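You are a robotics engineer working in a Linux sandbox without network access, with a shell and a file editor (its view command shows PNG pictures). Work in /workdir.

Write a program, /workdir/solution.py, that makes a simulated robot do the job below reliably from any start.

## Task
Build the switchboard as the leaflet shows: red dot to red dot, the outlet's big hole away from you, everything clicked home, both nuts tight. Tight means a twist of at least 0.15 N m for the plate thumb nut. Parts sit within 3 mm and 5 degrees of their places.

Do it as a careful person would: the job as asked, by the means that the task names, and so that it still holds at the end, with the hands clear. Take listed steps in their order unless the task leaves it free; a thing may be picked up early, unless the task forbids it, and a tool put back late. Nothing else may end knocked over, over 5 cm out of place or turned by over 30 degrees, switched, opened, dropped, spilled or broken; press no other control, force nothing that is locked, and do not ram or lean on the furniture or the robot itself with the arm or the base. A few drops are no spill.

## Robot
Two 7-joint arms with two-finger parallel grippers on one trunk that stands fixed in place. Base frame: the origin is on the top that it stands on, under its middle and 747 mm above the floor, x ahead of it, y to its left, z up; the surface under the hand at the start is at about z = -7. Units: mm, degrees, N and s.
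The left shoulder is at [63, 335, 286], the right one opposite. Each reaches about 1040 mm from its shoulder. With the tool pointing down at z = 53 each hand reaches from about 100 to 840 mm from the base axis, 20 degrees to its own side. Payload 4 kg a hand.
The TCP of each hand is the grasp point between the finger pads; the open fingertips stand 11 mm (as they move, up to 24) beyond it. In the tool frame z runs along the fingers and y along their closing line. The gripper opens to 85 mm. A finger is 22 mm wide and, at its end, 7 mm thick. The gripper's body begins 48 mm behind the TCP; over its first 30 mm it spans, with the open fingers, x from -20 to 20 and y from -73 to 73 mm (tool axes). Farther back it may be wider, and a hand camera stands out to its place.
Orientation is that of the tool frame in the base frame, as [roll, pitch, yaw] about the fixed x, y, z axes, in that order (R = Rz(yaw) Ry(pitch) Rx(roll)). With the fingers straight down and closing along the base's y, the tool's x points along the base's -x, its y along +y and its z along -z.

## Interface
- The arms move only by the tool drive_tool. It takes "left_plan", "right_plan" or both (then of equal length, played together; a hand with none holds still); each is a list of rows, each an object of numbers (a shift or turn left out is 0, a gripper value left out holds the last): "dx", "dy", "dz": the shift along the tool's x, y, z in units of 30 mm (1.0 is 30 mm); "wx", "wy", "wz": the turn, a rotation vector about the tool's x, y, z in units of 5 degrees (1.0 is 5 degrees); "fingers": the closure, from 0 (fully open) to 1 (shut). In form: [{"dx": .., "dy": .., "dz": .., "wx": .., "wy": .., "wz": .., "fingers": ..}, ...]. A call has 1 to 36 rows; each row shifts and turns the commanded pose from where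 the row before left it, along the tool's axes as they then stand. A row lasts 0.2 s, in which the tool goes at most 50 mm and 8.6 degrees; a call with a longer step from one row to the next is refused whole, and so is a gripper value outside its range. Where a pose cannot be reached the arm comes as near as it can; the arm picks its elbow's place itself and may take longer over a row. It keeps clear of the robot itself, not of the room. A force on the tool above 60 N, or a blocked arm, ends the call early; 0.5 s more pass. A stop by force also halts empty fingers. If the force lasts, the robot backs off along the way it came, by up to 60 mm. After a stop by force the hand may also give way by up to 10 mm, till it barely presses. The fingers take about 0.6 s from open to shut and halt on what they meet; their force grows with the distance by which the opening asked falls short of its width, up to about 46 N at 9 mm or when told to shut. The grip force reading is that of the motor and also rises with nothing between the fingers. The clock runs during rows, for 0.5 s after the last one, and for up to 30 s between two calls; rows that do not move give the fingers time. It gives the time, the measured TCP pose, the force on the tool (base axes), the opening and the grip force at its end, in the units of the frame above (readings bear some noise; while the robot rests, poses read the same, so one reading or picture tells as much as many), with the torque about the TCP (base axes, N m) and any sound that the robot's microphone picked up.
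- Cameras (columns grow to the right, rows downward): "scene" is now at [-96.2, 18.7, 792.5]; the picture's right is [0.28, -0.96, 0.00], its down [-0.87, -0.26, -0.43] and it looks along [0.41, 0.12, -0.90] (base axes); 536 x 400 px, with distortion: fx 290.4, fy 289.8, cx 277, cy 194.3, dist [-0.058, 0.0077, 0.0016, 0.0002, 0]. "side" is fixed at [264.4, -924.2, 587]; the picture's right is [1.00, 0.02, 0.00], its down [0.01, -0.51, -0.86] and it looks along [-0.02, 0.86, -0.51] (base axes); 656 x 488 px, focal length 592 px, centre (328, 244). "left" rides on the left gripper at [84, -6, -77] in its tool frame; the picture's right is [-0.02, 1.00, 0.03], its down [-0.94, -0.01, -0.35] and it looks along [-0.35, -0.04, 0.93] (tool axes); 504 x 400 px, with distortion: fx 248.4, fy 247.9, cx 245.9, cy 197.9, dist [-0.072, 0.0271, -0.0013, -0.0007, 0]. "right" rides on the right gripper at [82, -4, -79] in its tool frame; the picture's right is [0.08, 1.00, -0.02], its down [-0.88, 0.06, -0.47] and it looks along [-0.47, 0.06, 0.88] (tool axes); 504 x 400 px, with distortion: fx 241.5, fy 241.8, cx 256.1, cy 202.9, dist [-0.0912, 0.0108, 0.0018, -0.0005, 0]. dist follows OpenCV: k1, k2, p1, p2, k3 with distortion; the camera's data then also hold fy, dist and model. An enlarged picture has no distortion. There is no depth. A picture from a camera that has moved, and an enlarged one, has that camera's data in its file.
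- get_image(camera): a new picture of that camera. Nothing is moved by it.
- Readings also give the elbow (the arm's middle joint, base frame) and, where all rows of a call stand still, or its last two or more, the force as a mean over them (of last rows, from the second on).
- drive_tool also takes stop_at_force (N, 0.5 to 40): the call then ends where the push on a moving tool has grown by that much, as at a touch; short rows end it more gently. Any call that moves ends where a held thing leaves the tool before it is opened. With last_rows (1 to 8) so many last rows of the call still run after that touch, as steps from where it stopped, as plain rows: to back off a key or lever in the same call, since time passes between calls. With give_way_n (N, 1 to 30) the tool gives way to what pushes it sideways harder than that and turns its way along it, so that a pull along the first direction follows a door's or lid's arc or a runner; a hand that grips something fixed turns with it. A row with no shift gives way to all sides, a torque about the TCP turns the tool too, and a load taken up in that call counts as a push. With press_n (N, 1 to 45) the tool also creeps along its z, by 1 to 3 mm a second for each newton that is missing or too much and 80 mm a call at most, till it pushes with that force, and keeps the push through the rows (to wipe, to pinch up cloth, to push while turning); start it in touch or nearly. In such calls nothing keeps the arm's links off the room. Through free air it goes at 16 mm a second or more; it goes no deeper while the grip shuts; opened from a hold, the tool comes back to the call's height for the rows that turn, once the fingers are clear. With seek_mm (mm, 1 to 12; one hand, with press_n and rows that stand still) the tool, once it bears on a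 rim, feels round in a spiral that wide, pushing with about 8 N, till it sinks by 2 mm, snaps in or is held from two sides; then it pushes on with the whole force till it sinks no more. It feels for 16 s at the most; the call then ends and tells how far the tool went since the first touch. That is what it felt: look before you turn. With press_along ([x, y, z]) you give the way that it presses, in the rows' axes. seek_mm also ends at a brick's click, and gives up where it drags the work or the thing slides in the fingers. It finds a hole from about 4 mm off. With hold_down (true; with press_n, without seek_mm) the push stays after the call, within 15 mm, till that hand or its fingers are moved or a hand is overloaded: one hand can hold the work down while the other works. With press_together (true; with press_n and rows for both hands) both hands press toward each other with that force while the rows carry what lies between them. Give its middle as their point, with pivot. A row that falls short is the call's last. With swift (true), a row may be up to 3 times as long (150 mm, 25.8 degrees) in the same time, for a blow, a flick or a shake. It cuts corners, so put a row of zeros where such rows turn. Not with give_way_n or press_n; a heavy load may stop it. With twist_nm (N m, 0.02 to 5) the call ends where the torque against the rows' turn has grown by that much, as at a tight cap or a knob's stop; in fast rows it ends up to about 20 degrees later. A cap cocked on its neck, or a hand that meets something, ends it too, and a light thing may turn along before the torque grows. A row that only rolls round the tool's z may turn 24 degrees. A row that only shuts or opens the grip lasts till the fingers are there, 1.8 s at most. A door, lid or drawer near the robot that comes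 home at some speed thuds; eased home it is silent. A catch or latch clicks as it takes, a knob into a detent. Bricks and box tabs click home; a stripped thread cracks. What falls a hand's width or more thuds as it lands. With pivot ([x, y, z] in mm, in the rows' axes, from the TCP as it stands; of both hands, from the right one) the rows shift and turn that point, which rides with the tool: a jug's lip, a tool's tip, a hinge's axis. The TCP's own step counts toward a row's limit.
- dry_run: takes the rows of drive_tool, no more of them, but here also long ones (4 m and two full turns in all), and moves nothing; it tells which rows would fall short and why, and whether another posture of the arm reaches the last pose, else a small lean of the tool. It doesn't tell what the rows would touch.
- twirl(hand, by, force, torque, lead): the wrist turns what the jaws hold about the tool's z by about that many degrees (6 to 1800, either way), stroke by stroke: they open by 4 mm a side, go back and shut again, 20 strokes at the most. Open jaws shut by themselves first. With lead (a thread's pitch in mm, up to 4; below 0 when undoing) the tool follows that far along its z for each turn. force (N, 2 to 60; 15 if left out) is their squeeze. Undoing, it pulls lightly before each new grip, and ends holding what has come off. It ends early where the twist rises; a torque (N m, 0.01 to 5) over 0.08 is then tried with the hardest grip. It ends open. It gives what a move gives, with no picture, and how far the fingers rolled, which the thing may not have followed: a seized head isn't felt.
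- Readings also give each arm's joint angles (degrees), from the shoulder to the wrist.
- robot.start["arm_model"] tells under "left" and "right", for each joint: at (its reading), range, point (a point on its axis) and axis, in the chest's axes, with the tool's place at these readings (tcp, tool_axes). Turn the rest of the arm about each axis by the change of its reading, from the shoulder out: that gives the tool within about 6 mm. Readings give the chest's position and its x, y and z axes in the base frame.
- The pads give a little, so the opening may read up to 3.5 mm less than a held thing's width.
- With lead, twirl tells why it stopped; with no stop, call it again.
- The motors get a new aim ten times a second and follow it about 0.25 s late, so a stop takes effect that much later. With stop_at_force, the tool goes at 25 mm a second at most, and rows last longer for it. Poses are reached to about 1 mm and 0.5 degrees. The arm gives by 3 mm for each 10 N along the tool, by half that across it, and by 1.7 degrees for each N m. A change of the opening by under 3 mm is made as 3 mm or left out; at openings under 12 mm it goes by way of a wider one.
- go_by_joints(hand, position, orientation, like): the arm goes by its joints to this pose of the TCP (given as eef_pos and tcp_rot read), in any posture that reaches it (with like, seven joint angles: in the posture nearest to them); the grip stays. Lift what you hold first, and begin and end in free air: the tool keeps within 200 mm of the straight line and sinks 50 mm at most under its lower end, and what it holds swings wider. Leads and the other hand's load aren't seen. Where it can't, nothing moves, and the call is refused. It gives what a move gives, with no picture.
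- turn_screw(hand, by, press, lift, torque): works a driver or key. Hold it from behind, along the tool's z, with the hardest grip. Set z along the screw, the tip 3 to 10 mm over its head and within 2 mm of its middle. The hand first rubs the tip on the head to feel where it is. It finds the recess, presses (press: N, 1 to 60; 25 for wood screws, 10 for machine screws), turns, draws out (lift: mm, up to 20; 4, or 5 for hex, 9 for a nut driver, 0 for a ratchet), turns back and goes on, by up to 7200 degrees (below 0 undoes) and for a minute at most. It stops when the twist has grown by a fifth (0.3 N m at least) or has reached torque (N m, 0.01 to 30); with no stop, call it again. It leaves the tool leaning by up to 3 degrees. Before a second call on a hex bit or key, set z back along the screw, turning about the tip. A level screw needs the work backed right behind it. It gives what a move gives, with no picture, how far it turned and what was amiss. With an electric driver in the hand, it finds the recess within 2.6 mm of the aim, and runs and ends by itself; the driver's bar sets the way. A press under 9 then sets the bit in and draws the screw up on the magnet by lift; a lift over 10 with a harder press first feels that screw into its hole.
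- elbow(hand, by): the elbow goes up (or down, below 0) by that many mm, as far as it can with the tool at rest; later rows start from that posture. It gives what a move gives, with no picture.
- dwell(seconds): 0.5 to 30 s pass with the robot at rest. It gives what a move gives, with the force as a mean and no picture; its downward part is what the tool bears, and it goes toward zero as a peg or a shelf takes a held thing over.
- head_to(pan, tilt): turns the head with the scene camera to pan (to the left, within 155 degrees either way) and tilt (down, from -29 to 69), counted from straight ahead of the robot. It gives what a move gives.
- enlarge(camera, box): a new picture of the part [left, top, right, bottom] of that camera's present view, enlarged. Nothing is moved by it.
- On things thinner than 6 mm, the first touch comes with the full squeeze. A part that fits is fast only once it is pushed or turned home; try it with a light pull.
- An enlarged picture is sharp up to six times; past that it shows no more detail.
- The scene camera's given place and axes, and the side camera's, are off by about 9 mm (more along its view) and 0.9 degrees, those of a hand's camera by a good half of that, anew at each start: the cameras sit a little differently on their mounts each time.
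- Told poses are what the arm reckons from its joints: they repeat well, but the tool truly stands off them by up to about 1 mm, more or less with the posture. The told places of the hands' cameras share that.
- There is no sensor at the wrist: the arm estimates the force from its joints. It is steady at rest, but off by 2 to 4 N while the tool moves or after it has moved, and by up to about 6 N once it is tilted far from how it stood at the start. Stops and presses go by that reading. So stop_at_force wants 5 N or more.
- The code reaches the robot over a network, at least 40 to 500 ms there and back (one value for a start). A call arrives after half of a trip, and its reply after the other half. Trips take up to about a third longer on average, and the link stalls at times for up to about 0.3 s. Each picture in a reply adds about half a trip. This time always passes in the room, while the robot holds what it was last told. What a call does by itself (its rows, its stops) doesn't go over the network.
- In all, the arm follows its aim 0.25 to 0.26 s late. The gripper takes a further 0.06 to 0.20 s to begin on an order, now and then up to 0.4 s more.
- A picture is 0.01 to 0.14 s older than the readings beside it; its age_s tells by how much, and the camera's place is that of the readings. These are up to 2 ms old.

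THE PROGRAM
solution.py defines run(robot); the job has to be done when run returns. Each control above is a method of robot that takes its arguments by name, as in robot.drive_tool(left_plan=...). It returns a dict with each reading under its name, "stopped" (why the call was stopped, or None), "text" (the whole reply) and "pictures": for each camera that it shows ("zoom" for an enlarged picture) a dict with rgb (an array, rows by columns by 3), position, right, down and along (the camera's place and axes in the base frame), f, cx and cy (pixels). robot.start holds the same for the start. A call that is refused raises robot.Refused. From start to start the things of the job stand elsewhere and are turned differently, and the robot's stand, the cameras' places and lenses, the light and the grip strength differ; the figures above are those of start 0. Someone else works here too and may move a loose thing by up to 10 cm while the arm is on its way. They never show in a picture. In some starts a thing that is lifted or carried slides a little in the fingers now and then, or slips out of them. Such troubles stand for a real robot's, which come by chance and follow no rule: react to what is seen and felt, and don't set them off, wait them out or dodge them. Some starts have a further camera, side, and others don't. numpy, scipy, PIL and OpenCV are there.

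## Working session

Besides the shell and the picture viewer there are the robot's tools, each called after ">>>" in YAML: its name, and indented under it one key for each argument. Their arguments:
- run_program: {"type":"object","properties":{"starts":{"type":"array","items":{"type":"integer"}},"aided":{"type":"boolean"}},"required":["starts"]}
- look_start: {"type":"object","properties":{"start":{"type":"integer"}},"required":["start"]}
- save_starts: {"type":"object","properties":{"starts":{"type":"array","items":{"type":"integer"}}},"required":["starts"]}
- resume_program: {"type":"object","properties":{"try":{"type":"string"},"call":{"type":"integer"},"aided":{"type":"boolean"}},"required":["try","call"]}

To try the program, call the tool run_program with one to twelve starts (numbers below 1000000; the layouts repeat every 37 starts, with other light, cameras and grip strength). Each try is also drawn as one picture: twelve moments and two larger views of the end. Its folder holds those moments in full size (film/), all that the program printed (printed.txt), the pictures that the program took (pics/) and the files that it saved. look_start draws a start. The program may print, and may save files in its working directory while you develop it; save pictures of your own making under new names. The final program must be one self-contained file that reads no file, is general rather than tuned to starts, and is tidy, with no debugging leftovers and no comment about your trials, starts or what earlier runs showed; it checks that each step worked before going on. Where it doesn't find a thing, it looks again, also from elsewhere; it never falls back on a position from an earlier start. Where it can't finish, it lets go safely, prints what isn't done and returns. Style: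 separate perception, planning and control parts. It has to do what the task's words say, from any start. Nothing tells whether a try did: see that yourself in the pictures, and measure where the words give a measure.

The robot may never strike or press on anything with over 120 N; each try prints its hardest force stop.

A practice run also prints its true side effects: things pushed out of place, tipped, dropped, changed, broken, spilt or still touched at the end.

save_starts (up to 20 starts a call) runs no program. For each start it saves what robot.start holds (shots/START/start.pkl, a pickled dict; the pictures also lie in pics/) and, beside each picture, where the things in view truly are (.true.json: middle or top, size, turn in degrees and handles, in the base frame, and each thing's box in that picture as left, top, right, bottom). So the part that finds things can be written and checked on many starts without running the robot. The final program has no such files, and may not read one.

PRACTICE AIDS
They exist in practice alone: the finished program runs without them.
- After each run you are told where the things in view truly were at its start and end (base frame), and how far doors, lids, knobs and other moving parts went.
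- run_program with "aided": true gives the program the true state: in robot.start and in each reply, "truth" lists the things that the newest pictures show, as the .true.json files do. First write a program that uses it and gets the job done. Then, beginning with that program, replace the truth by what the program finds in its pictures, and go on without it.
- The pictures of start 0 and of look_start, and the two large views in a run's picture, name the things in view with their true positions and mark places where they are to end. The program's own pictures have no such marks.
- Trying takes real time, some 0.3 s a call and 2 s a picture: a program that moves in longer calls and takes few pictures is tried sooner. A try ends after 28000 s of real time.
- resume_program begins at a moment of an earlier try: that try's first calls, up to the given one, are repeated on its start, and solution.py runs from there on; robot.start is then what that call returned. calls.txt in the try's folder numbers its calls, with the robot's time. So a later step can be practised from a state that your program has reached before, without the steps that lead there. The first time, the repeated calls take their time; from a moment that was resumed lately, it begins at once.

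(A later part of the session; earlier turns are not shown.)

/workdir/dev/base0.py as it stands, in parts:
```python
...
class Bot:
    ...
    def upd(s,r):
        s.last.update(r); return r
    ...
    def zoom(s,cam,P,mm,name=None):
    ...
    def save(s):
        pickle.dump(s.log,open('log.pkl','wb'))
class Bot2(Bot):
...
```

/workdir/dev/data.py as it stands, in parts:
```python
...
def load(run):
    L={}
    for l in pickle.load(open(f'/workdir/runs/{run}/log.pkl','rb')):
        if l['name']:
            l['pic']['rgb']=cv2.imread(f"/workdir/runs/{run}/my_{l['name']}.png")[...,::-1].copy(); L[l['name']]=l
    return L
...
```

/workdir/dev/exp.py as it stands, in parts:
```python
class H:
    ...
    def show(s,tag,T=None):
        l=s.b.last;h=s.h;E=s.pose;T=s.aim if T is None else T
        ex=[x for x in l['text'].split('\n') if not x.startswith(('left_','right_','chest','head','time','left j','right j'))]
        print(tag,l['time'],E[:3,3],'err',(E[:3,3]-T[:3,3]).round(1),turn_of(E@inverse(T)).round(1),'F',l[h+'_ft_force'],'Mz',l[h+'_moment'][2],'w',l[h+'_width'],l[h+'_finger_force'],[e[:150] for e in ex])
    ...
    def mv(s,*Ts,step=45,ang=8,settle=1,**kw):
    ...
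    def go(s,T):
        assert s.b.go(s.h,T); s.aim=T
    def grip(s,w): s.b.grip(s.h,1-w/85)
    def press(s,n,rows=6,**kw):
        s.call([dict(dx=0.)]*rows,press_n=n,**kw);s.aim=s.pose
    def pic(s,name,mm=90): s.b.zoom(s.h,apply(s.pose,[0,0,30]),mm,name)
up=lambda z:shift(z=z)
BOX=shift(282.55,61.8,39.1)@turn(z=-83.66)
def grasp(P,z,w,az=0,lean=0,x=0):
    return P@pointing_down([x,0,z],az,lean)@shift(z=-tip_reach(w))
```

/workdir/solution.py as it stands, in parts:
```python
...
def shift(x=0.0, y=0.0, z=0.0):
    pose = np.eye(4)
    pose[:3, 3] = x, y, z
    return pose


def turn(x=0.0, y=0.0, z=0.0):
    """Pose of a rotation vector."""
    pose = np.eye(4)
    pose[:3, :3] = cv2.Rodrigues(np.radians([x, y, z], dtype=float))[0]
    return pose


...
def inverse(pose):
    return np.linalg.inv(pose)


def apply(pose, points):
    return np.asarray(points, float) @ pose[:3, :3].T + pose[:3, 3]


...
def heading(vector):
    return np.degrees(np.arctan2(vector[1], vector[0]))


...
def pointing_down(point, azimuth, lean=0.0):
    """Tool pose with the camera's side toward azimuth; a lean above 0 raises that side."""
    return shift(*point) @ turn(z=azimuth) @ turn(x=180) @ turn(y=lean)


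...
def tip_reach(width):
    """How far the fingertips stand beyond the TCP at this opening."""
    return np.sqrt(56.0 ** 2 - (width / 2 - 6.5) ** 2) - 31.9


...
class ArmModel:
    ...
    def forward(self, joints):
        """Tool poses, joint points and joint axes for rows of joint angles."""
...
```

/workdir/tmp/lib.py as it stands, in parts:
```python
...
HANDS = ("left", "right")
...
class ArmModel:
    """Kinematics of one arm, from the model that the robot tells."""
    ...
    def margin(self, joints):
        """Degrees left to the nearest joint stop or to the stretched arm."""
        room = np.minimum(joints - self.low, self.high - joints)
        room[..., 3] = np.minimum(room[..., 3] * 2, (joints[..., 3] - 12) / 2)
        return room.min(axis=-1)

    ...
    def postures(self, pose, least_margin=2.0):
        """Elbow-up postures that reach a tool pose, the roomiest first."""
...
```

```bash
cd /workdir && cat dev/base0.py dev/exp.py dev/data.py dev/tab.py dev/mont.py
```

```text
import numpy as np, pickle, time, os, sys
from PIL import Image
from scipy.spatial.transform import Rotation as Rot
def Rz(a): return Rot.from_euler('z',a,degrees=True).as_matrix()
def Ry(a): return Rot.from_euler('y',a,degrees=True).as_matrix()
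def Rx(a): return Rot.from_euler('x',a,degrees=True).as_matrix()
DOWN=np.diag([-1.,1,-1])
class Bot:
    def __init__(s,robot):
        s.r=robot; s.last=dict(robot.start); s.log=[]; s.cam={}
        for c in ('left','right','scene','side'):
            pic=robot.start['pictures'].get(c) or robot.get_image(camera=c)['pictures'][c]
            s.cam[c]=dict(pic)
            Rc=np.array([pic['right'],pic['down'],pic['along']]).T;pc=np.array(pic['position'])
            if c in('left','right'):
                p,R=s.pose(c); Rc=R.T@Rc; pc=R.T@(pc-p)
            s.cam[c].update(Rc=Rc,pc=pc)
    def upd(s,r):
        s.last.update(r); return r
    def pose(s,h):
        return np.array(s.last[h+'_eef_pos'],float), Rot.from_euler('xyz',s.last[h+'_tcp_rot'],degrees=True).as_matrix()
    def rows(s,p0,R0,p1,R1,step=45,ang=8,n=None):
        p1=np.array(p1,float)
        w=Rot.from_matrix(R0.T@R1).as_rotvec(degrees=True)
        n=n or max(1,int(np.ceil(max(np.linalg.norm(p1-p0)/step,np.linalg.norm(w)/ang))))
        out=[];R=R0
        for i in range(n):
            d=R.T@(p1-p0)/n/30
            out.append(dict(dx=d[0],dy=d[1],dz=d[2],wx=w[0]/n/5,wy=w[1]/n/5,wz=w[2]/n/5))
            R=R@Rot.from_rotvec(w/n,degrees=True).as_matrix()
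        return [{k:float(v) for k,v in r.items()} for r in out]
    def move(s,h,p,R=None,step=45,ang=8,settle=1,**kw):
        p0,R0=s.pose(h)
        rows=s.rows(p0,R0,p,R0 if R is None else R,step,ang)+[dict(dx=0.0)]*settle
        for i in range(0,len(rows),36):
            r=s.upd(s.r.drive_tool(**{h+'_plan':rows[i:i+36]},**kw))
            if r['stopped']: print('STOPPED',r['stopped']);break
        return r
    def grip(s,h,v):
        return s.upd(s.r.drive_tool(**{h+'_plan':[dict(fingers=float(v)),dict(dx=0.0)]}))
    def show(s,h,tag=''):
        l=s.last
        extra={k:v for k,v in l.items() if k in l['text'] and not k.startswith(('left_','right_','chest','head','time','left j','right j'))}
        print(tag,l['time'],l[h+'_eef_pos'],l[h+'_tcp_rot'],'F',l[h+'_ft_force'],'M',l[h+'_moment'],'w',l[h+'_width'],l[h+'_finger_force'],l[h+'_joint angles'],l['stopped'],extra)
    def zoom(s,cam,P,mm,name=None):
        pic=s.cam[cam];Rc,pc=pic['Rc'],pic['pc']
        if cam in('left','right'):
            p,R=s.pose(cam);Rc=R@Rc;pc=p+R@pc
        x,y,z=Rc.T@(np.array(P,float)-pc);x/=z;y/=z
        k=pic.get('dist',[0]*5);r2=x*x+y*y;g=1+k[0]*r2+k[1]*r2*r2
        u=pic['cx']+pic['f']*x*g;v=pic['cy']+pic['f']*y*g
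        H,W=pic['rgb'].shape[:2]
        hw=min(W/2,pic['f']*mm/z/2);hh=hw*H/W
        u=np.clip(u,hw,W-hw);v=np.clip(v,hh,H-hh)
        return s.box(cam,[int(u-hw),int(v-hh),int(u+hw),int(v+hh)],name)
    def box(s,cam,box,name):
        r=s.r.enlarge(camera=cam,box=box) if box else s.r.get_image(camera=cam)
        z=r['pictures']['zoom' if box else cam]
        if name: Image.fromarray(z['rgb']).save(f'my_{name}.png')
        s.log.append(dict(name=name,cam=cam,box=box,pic={k:v for k,v in z.items() if k!='rgb'},state={k:v for k,v in s.last.items() if k not in('pictures','text','arm_model','truth')},truth=r.get('truth')))
        return r
    def save(s):
        pickle.dump(s.log,open('log.pkl','wb'))
class Bot2(Bot):
    def __init__(s,robot):
        Bot.__init__(s,robot);S=robot.start
        s.A={h:ArmModel(S['arm_model'][h],shift(*S['chest position'])) for h in HANDS}
    def T(s,h):
        p,R=s.pose(h);T=shift(*p);T[:3,:3]=R;return T
    def go(s,h,T):
        A=s.A;q=A[h].postures(T)
        if not len(q): print('no posture'); return False
        q0=np.array(s.last[h+'_joint angles'])
        q=q[np.argmin(A[h].strain(q)+0.1*np.abs(q-q0).max(1))]
        try: s.upd(s.r.go_by_joints(hand=h,position=T[:3,3].tolist(),orientation=Rot.from_matrix(T[:3,:3]).as_euler('xyz',degrees=True).tolist(),like=q.tolist()))
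        except s.r.Refused as e: print('REFUSED',e,q0,q.round(1)); return False
        return True
    def look(s,h,P,az,lean,side,d,off,mm,name):
        Rc,pc=s.cam[h]['Rc'],s.cam[h]['pc'];P=np.array(P,float)
        T=pointing_down([0,0,0],az,lean)@turn(x=side)
        ray=unit(Rc@[off[0],off[1],1.])
        T[:3,3]=P-T[:3,:3]@(pc+d*ray)
        if T[2,3]<70 or T[0,3]<150: print('skip',name);return
        if s.go(h,T):
            s.zoom(h,P,mm,name); return True
    def mv(s,h,T,**kw): return s.move(h,T[:3,3],T[:3,:3],**kw)
class H:
    def __init__(s,b,h): s.b=b;s.h=h;s.aim=b.T(h)
    @property
    def pose(s): return s.b.T(s.h)
    def show(s,tag,T=None):
        l=s.b.last;h=s.h;E=s.pose;T=s.aim if T is None else T
        ex=[x for x in l['text'].split('\n') if not x.startswith(('left_','right_','chest','head','time','left j','right j'))]
        print(tag,l['time'],E[:3,3],'err',(E[:3,3]-T[:3,3]).round(1),turn_of(E@inverse(T)).round(1),'F',l[h+'_ft_force'],'Mz',l[h+'_moment'][2],'w',l[h+'_width'],l[h+'_finger_force'],[e[:150] for e in ex])
    def call(s,rows,**kw): return s.b.upd(s.b.r.drive_tool(**{s.h+'_plan':rows},**kw))
    def mv(s,*Ts,step=45,ang=8,settle=1,**kw):
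        rows=[];A=s.aim
        for T in Ts: rows+=s.b.rows(A[:3,3],A[:3,:3],T[:3,3],T[:3,:3],step,ang);A=T
        rows+=[dict(dx=0.)]*settle
        for i in range(0,len(rows),36):
            r=s.call(rows[i:i+36],**kw)
            if r['stopped']:
                d=unit(T[:3,3]-s.aim[:3,3]);s.aim=shift(*(d*(d@(s.pose[:3,3]-T[:3,3]))))@T;return r
        s.aim=T;return r
    def go(s,T):
        assert s.b.go(s.h,T); s.aim=T
    def grip(s,w): s.b.grip(s.h,1-w/85)
    def press(s,n,rows=6,**kw):
        s.call([dict(dx=0.)]*rows,press_n=n,**kw);s.aim=s.pose
    def pic(s,name,mm=90): s.b.zoom(s.h,apply(s.pose,[0,0,30]),mm,name)
up=lambda z:shift(z=z)
BOX=shift(282.55,61.8,39.1)@turn(z=-83.66)
def grasp(P,z,w,az=0,lean=0,x=0):
    return P@pointing_down([x,0,z],az,lean)@shift(z=-tip_reach(w))
import sys,pickle,time; sys.path.insert(0,'/workdir/tmp'); sys.path.insert(0,'/workdir/dev')
from lib import *
np.set_printoptions(precision=2,suppress=True,linewidth=200)
def load(run):
    L={}
    for l in pickle.load(open(f'/workdir/runs/{run}/log.pkl','rb')):
        if l['name']:
            l['pic']['rgb']=cv2.imread(f"/workdir/runs/{run}/my_{l['name']}.png")[...,::-1].copy(); L[l['name']]=l
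    return L
def draw(o,pose,scale=1.0):
    im=o.view.rgb[...,::-1].copy()
    for p,f,w in zip(o.pixels(pose,scale),o.found,o.weight):
        cv2.circle(im,tuple(np.rint(p*16).astype(int)),16,(0,255,0) if norm(p-f)<1.5 and w>0.15 else (0,0,255),-1,cv2.LINE_AA,4)
    return im
def sheet(ims,cols,out='/workdir/tmp/m.png',scale=1.0):
    h=max(i.shape[0] for i in ims);w=max(i.shape[1] for i in ims)
    M=np.zeros((h*((len(ims)+cols-1)//cols),w*cols,3),np.uint8)
    for k,i in enumerate(ims): M[k//cols*h:k//cols*h+i.shape[0],k%cols*w:k%cols*w+i.shape[1]]=i
    cv2.imwrite(out,cv2.resize(M,None,fx=scale,fy=scale,interpolation=cv2.INTER_AREA))
def measure(views,build,dims,pose,reaches=(3,2,1.5,1,0.8,0.6),scale=1.0,view_sigma=0.3):
    """multi view fit of pose, dims and small per-view camera shifts"""
    names=list(dims);d0=np.array([dims[n] for n in names],float)
    x=np.concatenate([np.zeros(6),d0,np.zeros(3*len(views))]);base=[v.pose.copy() for v in views];n=len(names)
    def unpack(x):
        for i,v in enumerate(views): v.pose=shift(*x[6+n+3*i:9+n+3*i])@base[i]
        return pose@shift(*x[:3])@turn(*x[3:6]),[s.scaled(scale) for s in build(**dict(zip(names,x[6:6+n])))]
    for reach in reaches:
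        P,S=unpack(x);O=[Outline(v,P,S) for v in views]
        for o in O:o.search(P,reach)
        def res(x):
            P,S=unpack(x);out=[];off=np.cumsum([0]+[len(s.core) for s in S]);C=np.vstack([s.core for s in S])
            for o in O:
                i,a,b=o.rows[:,6:9].astype(int).T;t=o.rows[:,9:]
                o.rows[:,:3]=C[off[i]+a]*(1-t)+C[off[i]+b]*t
                e=o.errors(P);c=reach/4
                out.append(np.sqrt(o.weight)*e/np.sqrt(1+(e/c)**2))
            return np.concatenate(out+[(x[6:6+n]-d0)*0.05,x[6+n:]*0.3/view_sigma])
        x=least_squares(res,x,max_nfev=12).x;res(x)
    P,S=unpack(x)
    return P,dict(zip(names,x[6:6+n].round(2).tolist())),O,x[6+n:].reshape(-1,3)
import json,glob,pickle,sys
import numpy as np
from PIL import Image, ImageDraw
def truth(s):
    T={}
    for f in glob.glob(f'shots/{s}/pics/*.true.json'):
        for t in json.load(open(f))['things']:
            T[(t['name'],tuple(t['centre']))]=t
    return list(T.values())
if __name__=='__main__':
    im=Image.new('RGB',(1500,900),'white');d=ImageDraw.Draw(im)
    for s in range(20):
        T=truth(s)
        g=[t for t in T if t['name']=='module grid'][0];p=[t for t in T if t['name']=='face plate'][0]
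        print(s,len(T),'side' if glob.glob(f'shots/{s}/pics/*side.png') else '-','grid',g['centre'],g['size'],g['yaw'],g['tilt'],g['foot_top_z'],'plate',p['centre'],p['yaw'],p['tilt'],p['foot_top_z'])
        print('    ',' '.join(f"{t['name'][:6]}:{t['tilt']}" for t in T if t not in (g,p)), set(k for t in T for k in t)-{'name','centre','size','yaw','tilt','foot_top_z','box'}, T[4]['foot_top_z'][0])
        for t in T:
            x,y=750-t['centre'][1],750-t['centre'][0]
            c={'module grid':'gray','face plate':'brown','fuse carrier':'green','regulator cap':'black','plate thumb nut':'orange','outlet module':'blue','fan regulator module':'blue'}.get(t['name'],'red')
            d.ellipse([x-4,y-4,x+4,y+4],fill=c); d.text((x+5,y-5),str(s),fill='black')
    for k in range(-700,800,100):
        d.line([750-k,0,750-k,900],fill=(200,200,200)); d.text((750-k,5),str(k),fill='black')
        d.line([0,750-k,1500,750-k],fill=(200,200,200)); d.text((5,750-k),str(k),fill='black')
    for y in (330,-330): d.ellipse([750-y-46,750-60-46,750-y+46,750-60+46],outline='black')
    im.save('tmp/m.png')
import sys
from PIL import Image, ImageDraw
def mont(files, out, cols=2, scale=1.0, label=False):
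    ims=[Image.open(f).convert('RGB') for f in files]
    if scale!=1: ims=[i.resize((int(i.width*scale),int(i.height*scale)),Image.LANCZOS) for i in ims]
    w=max(i.width for i in ims);h=max(i.height for i in ims)
    rows=(len(ims)+cols-1)//cols
    M=Image.new('RGB',(w*cols,h*rows))
    d=ImageDraw.Draw(M)
    for k,i in enumerate(ims):
        M.paste(i,((k%cols)*w,(k//cols)*h))
        if label: d.text(((k%cols)*w+3,(k//cols)*h+3),'/'.join(files[k].split('/')[-3:])[-34:],fill=(255,255,0))
    M.save(out)
if __name__=='__main__':
    mont(sys.argv[4:],sys.argv[1],int(sys.argv[2]),float(sys.argv[3]),True)
```

```bash
cd /workdir && tail -60 solution.py && tail -12 runs/007_start0/calls.txt | cut -c1-200 && ls runs/007_start0 && cat dev/t7.py dev/t8.py
```

```text
    def mv(s,h,T,**kw): return s.move(h,T[:3,3],T[:3,:3],**kw)
class H:
    def __init__(s,b,h): s.b=b;s.h=h;s.aim=b.T(h)
    @property
    def pose(s): return s.b.T(s.h)
    def show(s,tag,T=None):
        l=s.b.last;h=s.h;E=s.pose;T=s.aim if T is None else T
        ex=[x for x in l['text'].split('\n') if not x.startswith(('left_','right_','chest','head','time','left j','right j'))]
        print(tag,l['time'],E[:3,3],'err',(E[:3,3]-T[:3,3]).round(1),turn_of(E@inverse(T)).round(1),'F',l[h+'_ft_force'],'Mz',l[h+'_moment'][2],'w',l[h+'_width'],l[h+'_finger_force'],[e[:150] for e in ex])
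    def call(s,rows,**kw): return s.b.upd(s.b.r.drive_tool(**{s.h+'_plan':rows},**kw))
    def mv(s,*Ts,step=45,ang=8,settle=1,**kw):
        rows=[];A=s.aim
        for T in Ts: rows+=s.b.rows(A[:3,3],A[:3,:3],T[:3,3],T[:3,:3],step,ang);A=T
        rows+=[dict(dx=0.)]*settle
        for i in range(0,len(rows),36):
            r=s.call(rows[i:i+36],**kw)
            if r['stopped']:
                d=unit(T[:3,3]-s.aim[:3,3]);s.aim=shift(*(d*(d@(s.pose[:3,3]-T[:3,3]))))@T;return r
        s.aim=T;return r
    def go(s,T):
        assert s.b.go(s.h,T); s.aim=T
    def grip(s,w): s.b.grip(s.h,1-w/85)
    def press(s,n,rows=6,**kw):
        s.call([dict(dx=0.)]*rows,press_n=n,**kw);s.aim=s.pose
    def pic(s,name,mm=90): s.b.zoom(s.h,apply(s.pose,[0,0,30]),mm,name)
up=lambda z:shift(z=z)
BOX=shift(282.55,61.8,39.1)@turn(z=-83.66)
def grasp(P,z,w,az=0,lean=0,x=0):
    return P@pointing_down([x,0,z],az,lean)@shift(z=-tip_reach(w))
def run(robot):
    sys.stdout=open('out.txt','w',buffering=1);np.set_printoptions(suppress=True)
    b=Bot2(robot);L=H(b,'left');R=H(b,'right')
    R.go(pointing_down([400,-450,200],90))
    rng=np.random.default_rng(0)
    for k in range(4):
        T=pointing_down([400,-450,120]+rng.uniform(-50,50,3),90+rng.uniform(-30,30))
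        R.mv(up(20)@T);R.mv(T,step=[20,5,2,1][k]);R.show('land',T);C=T
        for j in range(2):
            C=T@inverse(R.pose)@C
            R.mv(up(6)@C,C,step=[20,5,2,1][k]);R.show('  corr',T)
        R.mv(shift(0.5,0,0)@C);R.show('  +.5x',T)
        R.mv(shift(0.5,0,-10)@C,step=2,stop_at_force=6);R.show('  down10',T)
    G=shift(397.76,290.87,3.0)@turn(z=-83.64)
    T=grasp(G,1,56);L.go(up(120)@T);L.grip(75);L.mv(T,step=20);L.grip(0);L.show('grid gripped')
    T2=grasp(BOX,1,56);L.mv(up(80)@T,up(45)@T2,step=20);L.mv(up(27)@T2,step=5);L.show('above')
    for e in(-1,1): b.zoom('scene',apply(BOX,[e*169,0,20]),140,f'a{e}')
    L.mv(up(-3)@T2,step=2,stop_at_force=6);L.show('down',T2)
    L.press(15);L.show('press',T2);L.grip(75);L.show('open');L.mv(up(100)@T2);L.pic('grid',250)
    L.go(pointing_down([350,560,300],-90))
    F=shift(279.6,-196.9,8.8)@turn(z=50)
    T=grasp(F,3,40);R.go(up(100)@T);R.grip(60);R.mv(T,step=20);R.grip(0);R.show('fan gripped');R.pic('fan0')
    T2=grasp(BOX@shift(5*23.71,0,8),3,40,180);R.mv(up(80)@T,step=20);R.pic('fan1');R.mv(up(45)@T2,step=20);R.mv(up(20)@T2,step=3);R.show('above',T2);R.pic('fan2')
    for dx,dy in ((0,1.2),(0,-1.2),(1.2,0),(-1.2,0),(0,2),(0,0)):
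        R.mv(shift(dx,dy,25)@T2,step=5);R.mv(shift(dx,dy,8)@T2,step=2,stop_at_force=5);R.show(f'probe {dx} {dy}',T2);R.mv(shift(dx,dy,25)@T2,step=5)
    R.mv(up(-3)@T2,step=2,stop_at_force=5);R.show('in',T2);R.pic('fan3')
    for f in (8,14,20,28,36):
        R.press(f);R.show(f'press {f}',T2)
    R.pic('fan4');R.mv(up(4)@R.aim,step=1,stop_at_force=5);R.show('pull',T2)
    R.grip(60);R.mv(up(50)@T2);R.pic('fan5',120)
    b.save()
68 144.0 s drive_tool
69 144.2 s enlarge
70 146.4 s drive_tool
71 148.3 s drive_tool
72 150.2 s drive_tool
73 152.1 s drive_tool
74 154.1 s drive_tool
75 154.3 s enlarge
76 155.6 s drive_tool
77 156.9 s drive_tool
78 158.2 s drive_tool
79 158.5 s enlarge
calls.txt
film
film.png
log.pkl
my_a-1.png
my_a1.png
my_fan0.png
my_fan1.png
my_fan2.png
my_fan3.png
my_fan4.png
my_fan5.png
my_grid.png
out.txt
pics
printed.txt
solution.py
from data import *
C=pickle.load(open('tmp/cal.pkl','rb'));L=load('006_start0');ims=[]
def V(pre,L=L,s=0): return [View(l['pic'],C[s,l['cam']]) for n,l in L.items() if n.startswith(pre)]
def grid(l,w,t,ww,bar,pitch,end,hx,hd,dx,dd):
    S=[block(sorted((s*end,s*l/2)),w,(0,t),'grey',sharp=True) for s in(-1,1)]+[block(2*end,sorted((s*ww/2,s*w/2)),(0,t),'grey',sharp=True) for s in(-1,1)]
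    S+=[block((k*pitch-bar/2,k*pitch+bar/2),ww,(0,t),'grey',sharp=True) for k in(-5,-4,-2,-1,0,1,2,3,4)]
    return S+[spot(hd,s*hx,0,t,'dark') for s in(-1,1)]+[spot(dd,-dx,0,t,'red')]
P,d,O,sh=measure(V('l_left'),grid,dict(l=369,w=56.5,t=8,ww=35,bar=3,pitch=23.5,end=140,hx=168,hd=7.5,dx=153,dd=9),shift(398,291,3)@turn(z=-84))
print('grid',P[:3,3],turn_of(P),d,np.abs(sh).max(0));ims+=[draw(o,P) for o in O[:1]+O[4:5]+O[-3:-1]]
def plate(l,w,t,ww,end,hx,hd):
    S=[block(sorted((s*end,s*l/2)),w,(0,t),'brown',sharp=True) for s in(-1,1)]+[block(2*end,sorted((s*ww/2,s*w/2)),(0,t),'brown',sharp=True) for s in(-1,1)]
    return S+[spot(hd,s*hx,0,t,'dark') for s in(-1,1)]
P,d,O,sh=measure(V('l_right'),plate,dict(l=369,w=61,t=8,ww=41.5,end=142,hx=168,hd=7.5),shift(507,-232,3)@turn(z=-86)@turn(x=-11)@shift(z=-4))
print('plate',P[:3,3],turn_of(turn(z=86)@P),d,np.abs(sh).max(0));ims+=[draw(o,P) for o in O[:1]+O[2:4]+O[-1:]]
def box(bl,bw,bt,by,l,w,h,il,iw,sx,sd,sh,st):
    S=[block(bl,(by-bw/2,by+bw/2),(-h-bt,-h),'brown',sharp=True)]
    S+=[block(sorted((s*il/2,s*l/2)),iw,(-h,0),'cream',sharp=True) for s in(-1,1)]+[block(l,sorted((s*iw/2,s*w/2)),(-h,0),'cream',sharp=True) for s in(-1,1)]+[block(il,iw,(-h,-h+2),'cream')]
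    return S+[turned([(sd,0),(sd,sh-1.5),(st,sh)],'brass',s*sx) for s in(-1,1)]
L5=load('005_start0')
P,d,O,sh=measure(V('end_right',L5),box,dict(bl=417,bw=121,bt=12,by=0,l=369,w=56,h=28,il=294,iw=41,sx=168,sd=6,sh=24,st=4),shift(270,65,33)@turn(z=-84.5),reaches=(10,8,6,4,3,2,1.5,1,0.8))
print('box',P[:3,3],turn_of(P),d,np.abs(sh).max(0));ims+=[draw(o,P) for o in O[:2]+O[-2:]]
sheet(ims,4,scale=0.8)
from data import *
C=pickle.load(open('tmp/cal.pkl','rb'));L=load('006_start0');ims=[]
def V(pre,L=L,s=0): return [View(l['pic'],C[s,l['cam']]) for n,l in L.items() if n.startswith(pre)]
def box(bl,bw,bt,by,l,w,h,il,iw,sx,sd,sh,st):
    S=[block(bl,(by-bw/2,by+bw/2),(-h-bt,-h),'brown',sharp=True)]
    S+=[block(sorted((s*il/2,s*l/2)),iw,(-h,0),'cream',sharp=True) for s in(-1,1)]+[block(l,sorted((s*iw/2,s*w/2)),(-h,0),'cream',sharp=True) for s in(-1,1)]+[block(il,iw,(-h,-h+2),'cream')]
    return S+[turned([(sd,0),(sd,sh-1.5),(st,sh)],'brass',s*sx) for s in(-1,1)]
L5=load('005_start0')
for h in HANDS:
  P,d,O,sh=measure(V('end_'+h,L5),box,dict(bl=413.5,bw=125,bt=12,by=0,l=369,w=60.5,h=32,il=294.7,iw=47,sx=169.4,sd=6,sh=27,st=4),shift(282.5,61.8,37.3)@turn(z=-83.65),reaches=(2,1.5,1,0.8))
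  print('box',P[:3,3],turn_of(P),d,np.abs(sh).max(0))
ims+=[draw(o,P) for o in O[:2]+O[-2:]]
def mod(hw,hl,hh,bw,bl,bh): return [block(hw,hl,(0,hh),'white',0.8),block(bw,bl,(-bh,0),'dark',0.8)]
def sw(rw,rl,r1,r2,**k): return mod(**k)+[Solid([(x,y,z) for x in(-rw/2,rw/2) for y,z in ((-rl/2,k['hh']),(rl/2,k['hh']),(SG*rl/2,k['hh']+r1),(-SG*rl/2,k['hh']+r2))],COL)]
def fuse(fw,fl,fh,**k): return mod(**k)+[block(fw,fl,(k['hh'],k['hh']+fh),'dark')]
def fan(sd,sh,**k): return mod(**k)+[turned([(sd,k['hh']),(sd,k['hh']+sh-2),(sd-2,k['hh']+sh)],'steel')]
def out(y1,d1,x2,y2,d2,**k): return mod(**k)+[spot(d1,0,y1,k['hh'],'dark'),spot(d2,x2,y2,k['hh'],'dark'),spot(d2,-x2,y2,k['hh'],'dark')]
def car(hw,hl,hh,bw,bl,bh): return [block(hw,hl,(0,hh),'green',1.2),block(bw,bl,(-bh,0),'green',0.6)]
def cap(d,h1,d2,d3,h): return [turned([(d,0),(d,h1),(d2,h-1),(d3,h)],'dark')]
def nut(d0,d,h0,h1,d2,h,hd): return [turned([(d0,0),(d,h0),(d,h1),(d2,h)],'grey'),spot(hd,0,0,h,'dark')]
M=dict(hw=23,hl=40.3,hh=14,bw=19.5,bl=34.2,bh=16);W=dict(M,hw=47,bw=43)
def side(c,yaw,zc,t=90): return shift(*c)@turn(z=yaw)@turn(y=-t)@shift(z=-zc)
for n,b,d,P in [('fuse',fuse,dict(M,fw=18,fl=34,fh=5),side([347,-274,4.5],-163,1.5)),('bell',sw,dict(M,rw=17,rl=32,r1=4.5,r2=1),side([345,-388,4.5],84,1.5)),('sw',sw,dict(M,rw=17,rl=32,r1=4.5,r2=1),side([418,-401,4.5],13,1.5)),
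   ('fan',fan,dict(W,sd=6,sh=11),shift(280,-197,9)@turn(z=50)),('out',out,dict(W,y1=9,d1=7,x2=9.6,y2=-7,d2=5.2),shift(194,594,9)@turn(z=123)),
   ('car',car,dict(hw=15,hl=31,hh=9,bw=12,bl=28,bh=13),side([194,-285,0.5],66,-2,82)),('cap',cap,dict(d=26.5,h1=12,d2=24,d3=22,h=16),shift(269,-283,-7)),
   ('nut_left',nut,dict(d0=18,d=21.5,h0=3,h1=14,d2=19,h=16,hd=6),shift(125,-137,-7)),('nut_right',nut,dict(d0=18,d=21.5,h0=3,h1=14,d2=19,h=16,hd=6),shift(211,310,-7))]:
    v=V('p_'+n);SG=1;COL='blue' if n=='bell' else 'white'
    if not v: continue
    P,d,O,sh=measure(v,b,d,P,view_sigma=0.1)
    print(n,len(v),P[:3,3],P[:3,2],d,np.abs(sh).max(0));ims+=[draw(o,P) for o in O[-1:]]
sheet(ims,4,scale=0.8)
```

View /workdir/start0/pics/000_side.png

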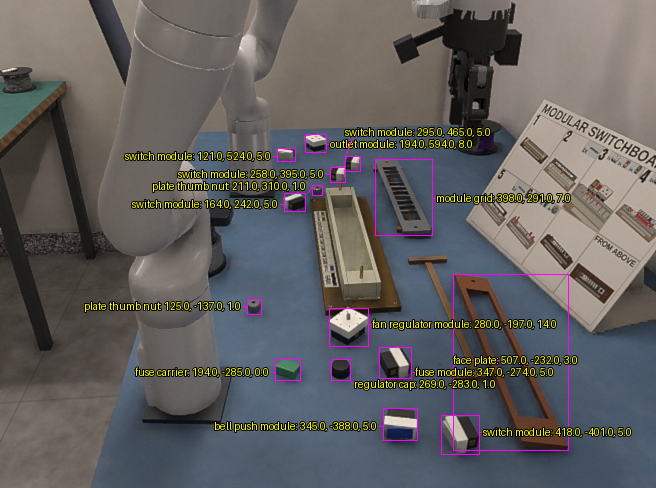

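```bash
cd /workdir && cat src/[a-z]_*.py dev/base0.py dev/exp.py - > solution.py <<'EOF'
def run(robot):
    sys.stdout=open('out.txt','w',buffering=1);np.set_printoptions(suppress=True)
    b=Bot2(robot);L=H(b,'left');R=H(b,'right')
    def lying(c,z): return shift(*c)@turn(z=heading(z))@turn(y=90)
    for name,c,z,slot,off in (('fuse',(344.9,-274.1,4),(0.96,0.3),-5.5,(0,2)),('bell',(345.2,-386.7,4),(-.11,-.99),3.5,(2,-1)),('sw',(419.5,-400.4,4),(-.98,-.22),2.5,(-1.5,-1.5))):
        M=lying(c,z);tip=apply(M,[3.5,0,4]);T=pointing_down(tip,heading(z),-28)@shift(z=-tip_reach(40))
        R.mv(up(60)@R.aim);R.go(up(110)@T);R.grip(56);R.mv(up(30)@T,step=20);R.mv(T,step=5,stop_at_force=8);R.show(name+' at');R.grip(0);R.show('gripped');R.pic(name+'0')
        inh=inverse(T)@M
        U=shift(330,-520,-7.3+16.1)@turn(z=90);T2=U@inverse(inh)
        if T2[0,2]<-0.1 or T2[1,2]>0.1: U=U@turn(z=180)
        U=U@turn(z=50);T2=U@inverse(inh);print(T2.round(2))
        R.mv(up(120)@T,step=20);R.go(up(100)@T2);R.mv(up(8)@T2,step=20);R.pic(name+'1');R.mv(up(-3)@T2,step=2,stop_at_force=5);R.show('set',T2);b.zoom('side',U[:3,3],300,name+'2')
        R.grip(56);R.mv(up(110)@T2,step=10);
        T=grasp(U,3,40);
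        if T[1,0]<0: T=grasp(U,3,40,180)
        R.go(up(100)@T);R.mv(T,step=20);R.pic(name+'3');R.grip(0);R.show('top gripped');R.pic(name+'4')
        T2=grasp(BOX@shift(slot*23.71,0,8),3,40,180);R.mv(up(110)@T,up(60)@T2,step=30);R.mv(shift(*off,20)@T2,step=5);R.pic(name+'5')
        R.mv(shift(*off,-2)@T2,step=2,stop_at_force=5);R.show('blocked',T2)
        R.press(40 if name!='sw' else 15,rows=3,seek_mm=4);R.show('seek',T2);print(b.last['text'][:600])
        if name=='sw': R.press(45,rows=10);R.show('press',T2)
        R.grip(56);R.mv(up(60)@T2);R.pic(name+'6',160)
    b.save()
EOF
```

```text
(no output)
```

>>> resume_program:
  try: "007_start0"
  call: 79
  aided: true

```text
start 0: the program crashed; ended at 173 s after 12 calls; force stops 0; side effects: sb fuse is still touched; picture: runs/008_start0/film.png
truly, at the start (base frame, mm): module grid middle [398.0, 291.0, 7.0], turned -84.0 degrees; face plate middle [507.0, -232.0, 3.0], turned -86.0 degrees; fuse module middle [347.0, -274.0, 5.0], turned -163.0 degrees; indicator module middle [8.0, 158.0, 5.0], turned 34.0 degrees; outlet module middle [194.0, 594.0, 8.0], turned 123.0 degrees; switch module middle [258.0, 395.0, 5.0], turned 170.0 degrees; switch module middle [295.0, 465.0, 5.0], turned 169.0 degrees; switch module middle [164.0, 242.0, 5.0], turned -48.0 degrees; switch module middle [121.0, 524.0, 5.0], turned 70.0 degrees; switch module middle [418.0, -401.0, 5.0], turned 13.0 degrees; bell push module middle [345.0, -388.0, 5.0], turned 84.0 degrees; fan regulator module middle [280.0, -197.0, 14.0], turned 50.0 degrees; fuse carrier middle [194.0, -285.0, 0.0], turned 66.0 degrees; regulator cap middle [269.0, -283.0, 1.0], turned 23.0 degrees; plate thumb nut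 middle [211.0, 310.0, 1.0], turned 32.0 degrees; plate thumb nut middle [125.0, -137.0, 1.0], turned -67.0 degrees
truly, at the end (base frame, mm): module grid middle [283.0, 62.0, 44.0], turned -84.0 degrees; face plate middle [507.0, -232.0, 3.0], turned -86.0 degrees; fuse module middle [347.0, -274.0, 125.0], turned -43.0 degrees; indicator module middle [8.0, 158.0, 5.0], turned 34.0 degrees; outlet module middle [194.0, 594.0, 8.0], turned 123.0 degrees; switch module middle [258.0, 395.0, 5.0], turned 170.0 degrees; switch module middle [295.0, 465.0, 5.0], turned 169.0 degrees; switch module middle [164.0, 242.0, 5.0], turned -48.0 degrees; switch module middle [121.0, 524.0, 5.0], turned 70.0 degrees; switch module middle [418.0, -401.0, 5.0], turned 13.0 degrees; bell push module middle [345.0, -388.0, 5.0], turned 84.0 degrees; fan regulator module middle [296.0, -56.0, 52.0], turned 96.0 degrees; fuse carrier middle [194.0, -285.0, 0.0], turned 66.0 degrees; regulator cap middle [269.0, -283.0, 1.0], turned 23.0 degrees; plate thumb nut middle [211.0, 310.0, 1.0], turned 32.0 degrees; plate thumb nut middle [125.0, -137.0, 1.0], turned -67.0 degrees
Traceback (most recent call last):
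  File "solution.py", line 686, in run
    R.mv(up(120)@T,step=20);R.go(up(100)@T2);R.mv(up(8)@T2,step=20);R.pic(name+'1');R.mv(up(-3)@T2,step=2,stop_at_force=5);R.show('set',T2);b.zoom('side',U[:3,3],300,name+'2')
                            ~~~~^^^^^^^^^^^^
  File "solution.py", line 666, in go
    assert s.b.go(s.h,T); s.aim=T
           ~~~~~~^^^^^^^
AssertionError
```

```bash
cd /workdir && cat runs/008_start0/out.txt; cat src/[a-z]_*.py > tmp/lib.py; cat > dev/t9.py <<'EOF'
from data import *
S=pickle.load(open('shots/0/start.pkl','rb'))
A={h:ArmModel(S['arm_model'][h],shift(*S['chest position'])) for h in HANDS}
print(A['right'].low,A['right'].high,A['right'].hand,A['right'].shoulder)
# which lean azimuths are feasible, by distance from base
for lean in (62,-28,45,-35,0):
  print('lean',lean)
  for r in (100,150,200,250,300,400,500,600,700,800):
    row=''
    for az in range(-180,180,15):
        q=A['right'].postures(pointing_down([63+r,-335,20],az,lean))
        row+=str(int(min(9,A['right'].margin(q).max()/3))) if len(q) else '.'
    print(r,row)
EOF
export OMP_NUM_THREADS=1 OPENBLAS_NUM_THREADS=1; python3 dev/t9.py
```

```text
fuse at 168.9 [ 358.8 -270.2   20.1] err [ 0.  -0.4 -0.2] [-0.1  0.1 -0. ] F [-0.8, -0.6, 1.0] Mz -0.11 w 56.0 0.1 []
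gripped 170.4 [ 359.  -270.1   20.3] err [ 0.2 -0.3 -0. ] [-0.1 -0.  -0.1] F [-0.8, -0.7, 1.4] Mz -0.12 w 40.3 45.7 []
[[   0.36   -0.64    0.68  317.5 ]
 [  -0.3    -0.77   -0.57 -509.51]
 [   0.88    0.     -0.47   23.34]
 [   0.      0.      0.      1.  ]]
no posture
[-175. -126. -175.    2. -175. -117. -175.] [175. 126. 175. 145. 175. 117. 175.] 309.50110222856745 [  60.  -329.9  285.9]
lean 62
100 999999963......147999999
150 999999972.......48999999
200 999999993.......49999999
250 689999995.......69999998
300 5689999981.....299999986
400 .026999997....199999962.
500 ....48999994249999974...
600 ......6999999999995.....
700 .......48999999984......
800 ........279999972.......
lean -28
100 ..........0111..........
150 ........356777642.......
200 ......2589999999741.....
250 .....279999999999962....
300 ....38999999999999972...
400 236999999999999999999963
500 999999999987778999999999
600 9999999752.....357999999
700 9999752...........258999
800 7653.................356
lean 45
100 999753............146899
150 9999973...........489999
200 99999972.........3899999
250 99999996........17999999
300 999999994.......59999999
400 57999999960...1799999996
500 ..358999999767999999752.
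600 .....489999999999974....
700 .......58999999985......
800 ........268999861.......
lean -35
100 ........134555420.......
150 .......36899999852......
200 ......4899999999973.....
250 .....499999999999983....
300 ....39999999999999983...
400 ..389999999999999999983.
500 999999999765556899999999
600 999999863.......36899999
700 9999851...........158999
800 8875.................578
lean 0
100 ........................
150 ........................
200 ........................
250 222222222222222222222222
300 888888888888888888888888
400 999999999999999999999999
500 999999999999999999999999
600 999999999999999999999999
700 333333333333333333333333
800 ........................
```

```bash
cd /workdir && python3 - <<'EOF'
s=open('solution.py').read()
a=s.index("        U=shift(330,-520");b=s.index("        R.mv(up(120)@T,step=20)")
s=s[:a]+"        U=shift(330,-560,-7.3+16.1);T2=U@inverse(inh);U=U@turn(z=70-heading(T2[:3,2]));T2=U@inverse(inh)\n"+s[b:]
open('solution.py','w').write(s)
EOF
```

```text
(no output)
```

>>> resume_program:
  try: "007_start0"
  call: 79

```text
start 0: the program crashed; ended at 236 s after 41 calls; force stops 0; side effects: sb bell is still touched; picture: runs/009_start0/film.png
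truly, at the start (base frame, mm): module grid middle [398.0, 291.0, 7.0], turned -84.0 degrees; face plate middle [507.0, -232.0, 3.0], turned -86.0 degrees; fuse module middle [347.0, -274.0, 5.0], turned -163.0 degrees; indicator module middle [8.0, 158.0, 5.0], turned 34.0 degrees; outlet module middle [194.0, 594.0, 8.0], turned 123.0 degrees; switch module middle [258.0, 395.0, 5.0], turned 170.0 degrees; switch module middle [295.0, 465.0, 5.0], turned 169.0 degrees; switch module middle [164.0, 242.0, 5.0], turned -48.0 degrees; switch module middle [121.0, 524.0, 5.0], turned 70.0 degrees; switch module middle [418.0, -401.0, 5.0], turned 13.0 degrees; bell push module middle [345.0, -388.0, 5.0], turned 84.0 degrees; fan regulator module middle [280.0, -197.0, 14.0], turned 50.0 degrees; fuse carrier middle [194.0, -285.0, 0.0], turned 66.0 degrees; regulator cap middle [269.0, -283.0, 1.0], turned 23.0 degrees; plate thumb nut middle [211.0, 310.0, 1.0], turned 32.0 degrees; plate thumb nut middle [125.0, -137.0, 1.0], turned -67.0 degrees
truly, at the end (base frame, mm): module grid middle [283.0, 63.0, 44.0], turned -84.0 degrees; face plate middle [507.0, -232.0, 3.0], turned -86.0 degrees; fuse module middle [269.0, 193.0, 49.0], turned -84.0 degrees; indicator module middle [8.0, 158.0, 5.0], turned 34.0 degrees; outlet module middle [194.0, 594.0, 8.0], turned 123.0 degrees; switch module middle [258.0, 395.0, 5.0], turned 170.0 degrees; switch module middle [295.0, 465.0, 5.0], turned 169.0 degrees; switch module middle [164.0, 242.0, 5.0], turned -48.0 degrees; switch module middle [121.0, 524.0, 5.0], turned 70.0 degrees; switch module middle [418.0, -401.0, 5.0], turned 13.0 degrees; bell push module middle [345.0, -388.0, 125.0], turned -160.0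 degrees; fan regulator module middle [296.0, -55.0, 52.0], turned 96.0 degrees; fuse carrier middle [194.0, -285.0, 0.0], turned 66.0 degrees; regulator cap middle [269.0, -283.0, 1.0], turned 23.0 degrees; plate thumb nut middle [211.0, 310.0, 1.0], turned 32.0 degrees; plate thumb nut middle [125.0, -137.0, 1.0], turned -67.0 degrees
Traceback (most recent call last):
  File "solution.py", line 684, in run
    R.mv(up(120)@T,step=20);R.go(up(100)@T2);R.mv(up(8)@T2,step=20);R.pic(name+'1');R.mv(up(-3)@T2,step=2,stop_at_force=5);R.show('set',T2);b.zoom('side',U[:3,3],300,name+'2')
                            ~~~~^^^^^^^^^^^^
  File "solution.py", line 666, in go
    assert s.b.go(s.h,T); s.aim=T
           ~~~~~~^^^^^^^
AssertionError
```

```bash
cd /workdir && cat runs/009_start0/out.txt | grep -v '^left\|^right\|^chest'; python3 dev/mont.py tmp/m.png 4 0.75 runs/009_start0/my_*.png
```

```text
fuse at 168.9 [ 358.9 -270.3   19.9] err [ 0.1 -0.5 -0.4] [-0.1  0.1 -0. ] F [-0.8, -0.6, 1.0] Mz -0.11 w 56.0 0.0 []
gripped 170.4 [ 359.1 -270.2   20.1] err [ 0.3 -0.4 -0.2] [-0.1 -0.  -0.1] F [-0.8, -0.7, 1.4] Mz -0.12 w 40.3 46.0 []
set 187.3 [ 323.9 -575.4   23.8] err [-0.5 -0.1  0.5] [-0.1  0.1  0.2] F [-3.1, 1.6, -0.2] Mz -0.35 w 40.3 45.5 ["stopped in row 7 (right hand): the force on the tool changed by as much as was asked; the commanded pose now lies on the row's line, as far along as t"]
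top gripped 199.6 [ 329.9 -559.6   34.3] err [-0.1  0.4  0.1] [ 0.1 -0.1 -0.2] F [-0.7, 2.1, 0.8] Mz -0.09 w 40.3 45.6 []
blocked 212.4 [268.6 193.1  83.3] err [ 0.5  1.7 10.8] [-0.   0.  -0.1] F [-0.1, 1.0, 0.2] Mz -0.04 w 40.3 46.1 ["stopped in row 8 (right hand): the force on the tool changed by as much as was asked; the commanded pose now lies on the row's line, as far along as t"]
seek 216.1 [268.9 193.7  71.9] err [ 0.8  2.3 -0.6] [-0.2 -0.  -0.1] F [-2.9, 0.0, 1.8] Mz -0.13 w 40.3 45.7 ['the right tool went since the first touch: [0.1, 0.0, -10.8]', 'heard: snap', 'stopped in row 3 (right hand): it sank and bears again, or is held from two sides; the commanded pose is now the measured one']
time: 216.1
bell at 230.7 [ 343.7 -400.7   20.7] err [0.1 0.4 0.4] [ 0.1 -0.1 -0.1] F [-0.9, 1.7, -1.2] Mz -0.11 w 56.0 0.0 []
gripped 232.7 [ 343.7 -400.6   20.7] err [0.1 0.5 0.4] [ 0.1 -0.1 -0.1] F [-0.8, 1.6, -1.1] Mz -0.13 w 40.3 46.5 []
REFUSED it found no way there; nothing moved [-36.9  23.    2.9 122.6 -30.3  54.9 -34.5] [-81.7  57.5 -17.9  88.3 -24.   85.4 148.3]
```

View /workdir/tmp/m.png

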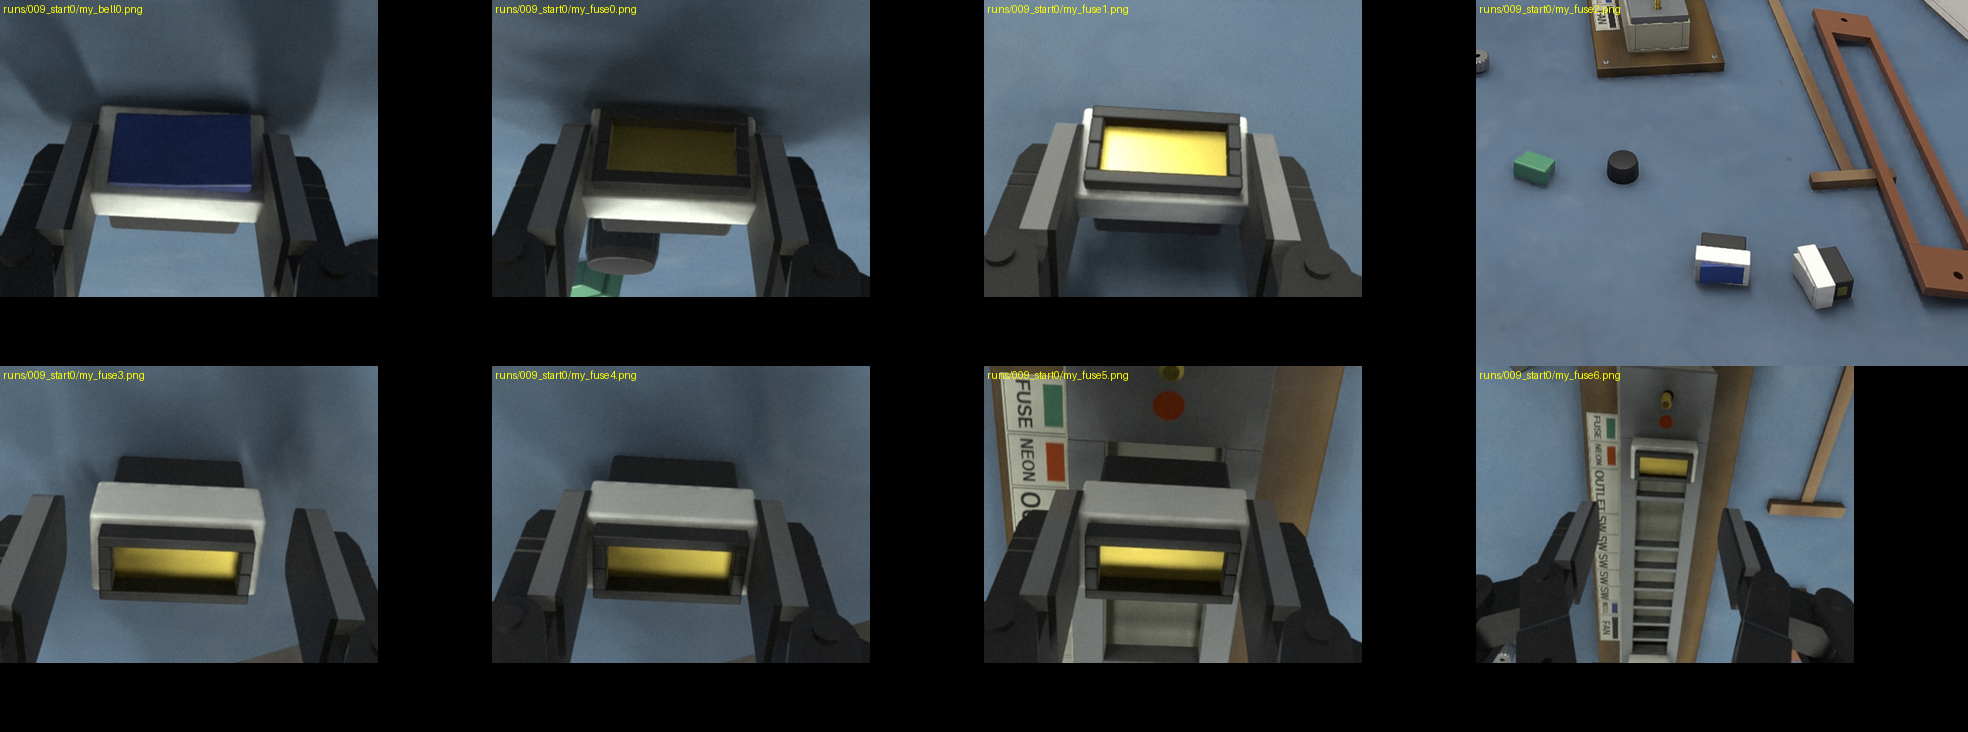

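```bash
cd /workdir && python3 - <<'EOF'
s=open('dev/base0.py').read()
s=s.replace("""        try: s.upd(s.r.go_by_joints(hand=h,position=T[:3,3].tolist(),""","""        if np.abs(q-q0).max()>150:
            qm=(q+q0)/2;Tm=A[h].forward(qm)[0][0];print('via',Tm[:3,3].round())
            s.upd(s.r.go_by_joints(hand=h,position=Tm[:3,3].tolist(),orientation=Rot.from_matrix(Tm[:3,:3]).as_euler('xyz',degrees=True).tolist(),like=qm.tolist()))
        try: s.upd(s.r.go_by_joints(hand=h,position=T[:3,3].tolist(),""")
open('dev/base0.py','w').write(s)
EOF
tail -12 runs/009_start0/calls.txt
cat src/[a-z]_*.py dev/base0.py dev/exp.py - > solution.py <<'EOF'
def run(robot):
    sys.stdout=open('out.txt','w',buffering=1);np.set_printoptions(suppress=True)
    b=Bot2(robot);L=H(b,'left');R=H(b,'right')
    def lying(c,z): return shift(*c)@turn(z=heading(z))@turn(y=90)
    for name,c,z,slot,off in (('fuse',(344.9,-274.1,4),(0.96,0.3),-5.5,(0,0)),('bell',(345.2,-386.7,4),(-.11,-.99),3.5,(2,-1)),('sw',(419.5,-400.4,4),(-.98,-.22),2.5,(-1.5,-2))):
        M=lying(c,z);tip=apply(M,[3.5,0,4]);T=pointing_down(tip,heading(z),-28)@shift(z=-tip_reach(40))
        R.mv(up(60)@R.aim);R.go(up(110)@T);R.grip(56);R.mv(up(30)@T,step=20);R.mv(T,step=5,stop_at_force=8);R.grip(0);R.show(name+' gripped')
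        inh=inverse(T)@M
        U=shift(330,-560,-7.3+16.1);T2=U@inverse(inh);U=U@turn(z=70-heading(T2[:3,2]));T2=U@inverse(inh)
        R.mv(up(120)@T,step=20);R.go(up(100)@T2);R.mv(up(8)@T2,step=20);R.mv(up(-3)@T2,step=2,stop_at_force=5);R.show('set',T2)
        R.grip(56);R.mv(up(110)@T2,step=10);
        T=grasp(U,3,40);
        if T[1,0]<0: T=grasp(U,3,40,180)
        R.go(up(100)@T);R.mv(T,step=20);R.grip(0);R.pic(name+'4')
        T2=grasp(BOX@shift(slot*23.71,0,8),3,40,180);R.mv(up(110)@T,up(60)@T2,step=30);R.mv(shift(*off,20)@T2,step=5);R.pic(name+'5')
        R.mv(shift(*off,-2)@T2,step=2,stop_at_force=5);R.show('blocked',T2)
        R.press(40 if name!='sw' else 15,rows=3,seek_mm=4);R.show('seek',T2)
        if name=='sw': R.press(45,rows=10);R.show('press',T2)
        R.pic(name+'6');R.grip(56);R.mv(up(60)@T2);R.pic(name+'7',160)
    P=shift(506.3,-231.9,-1.8)@turn(z=-86.4)@turn(x=-11.1)
    T=grasp(P,2,60,180);R.go(up(120)@T);R.grip(78);R.mv(T@shift(z=-30),step=20);R.mv(T,step=3,stop_at_force=6);R.show('at plate');R.pic('plate0',200);R.grip(0);R.show('plate gripped');R.pic('plate1',200)
    R.mv(up(90)@T,step=10);R.pic('plate2',200);R.show('lifted')
    T2=grasp(BOX@shift(z=8),2,60,180);R.mv(up(45)@T2,step=20);R.mv(up(21)@T2,step=3);R.show('above',T2);R.pic('plate3',200)
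    for e in(-1,1): b.zoom('scene',apply(BOX,[e*169,0,20]),140,f'plate4{e}')
    b.save()
EOF
```

```text
108 216.1 s drive_tool
109 217.6 s drive_tool
110 218.9 s drive_tool
111 219.1 s enlarge
112 220.7 s drive_tool
113 225.8 s go_by_joints
114 226.9 s drive_tool
115 228.6 s drive_tool
116 230.7 s drive_tool
117 232.7 s drive_tool
118 232.9 s enlarge
119 235.3 s drive_tool
```

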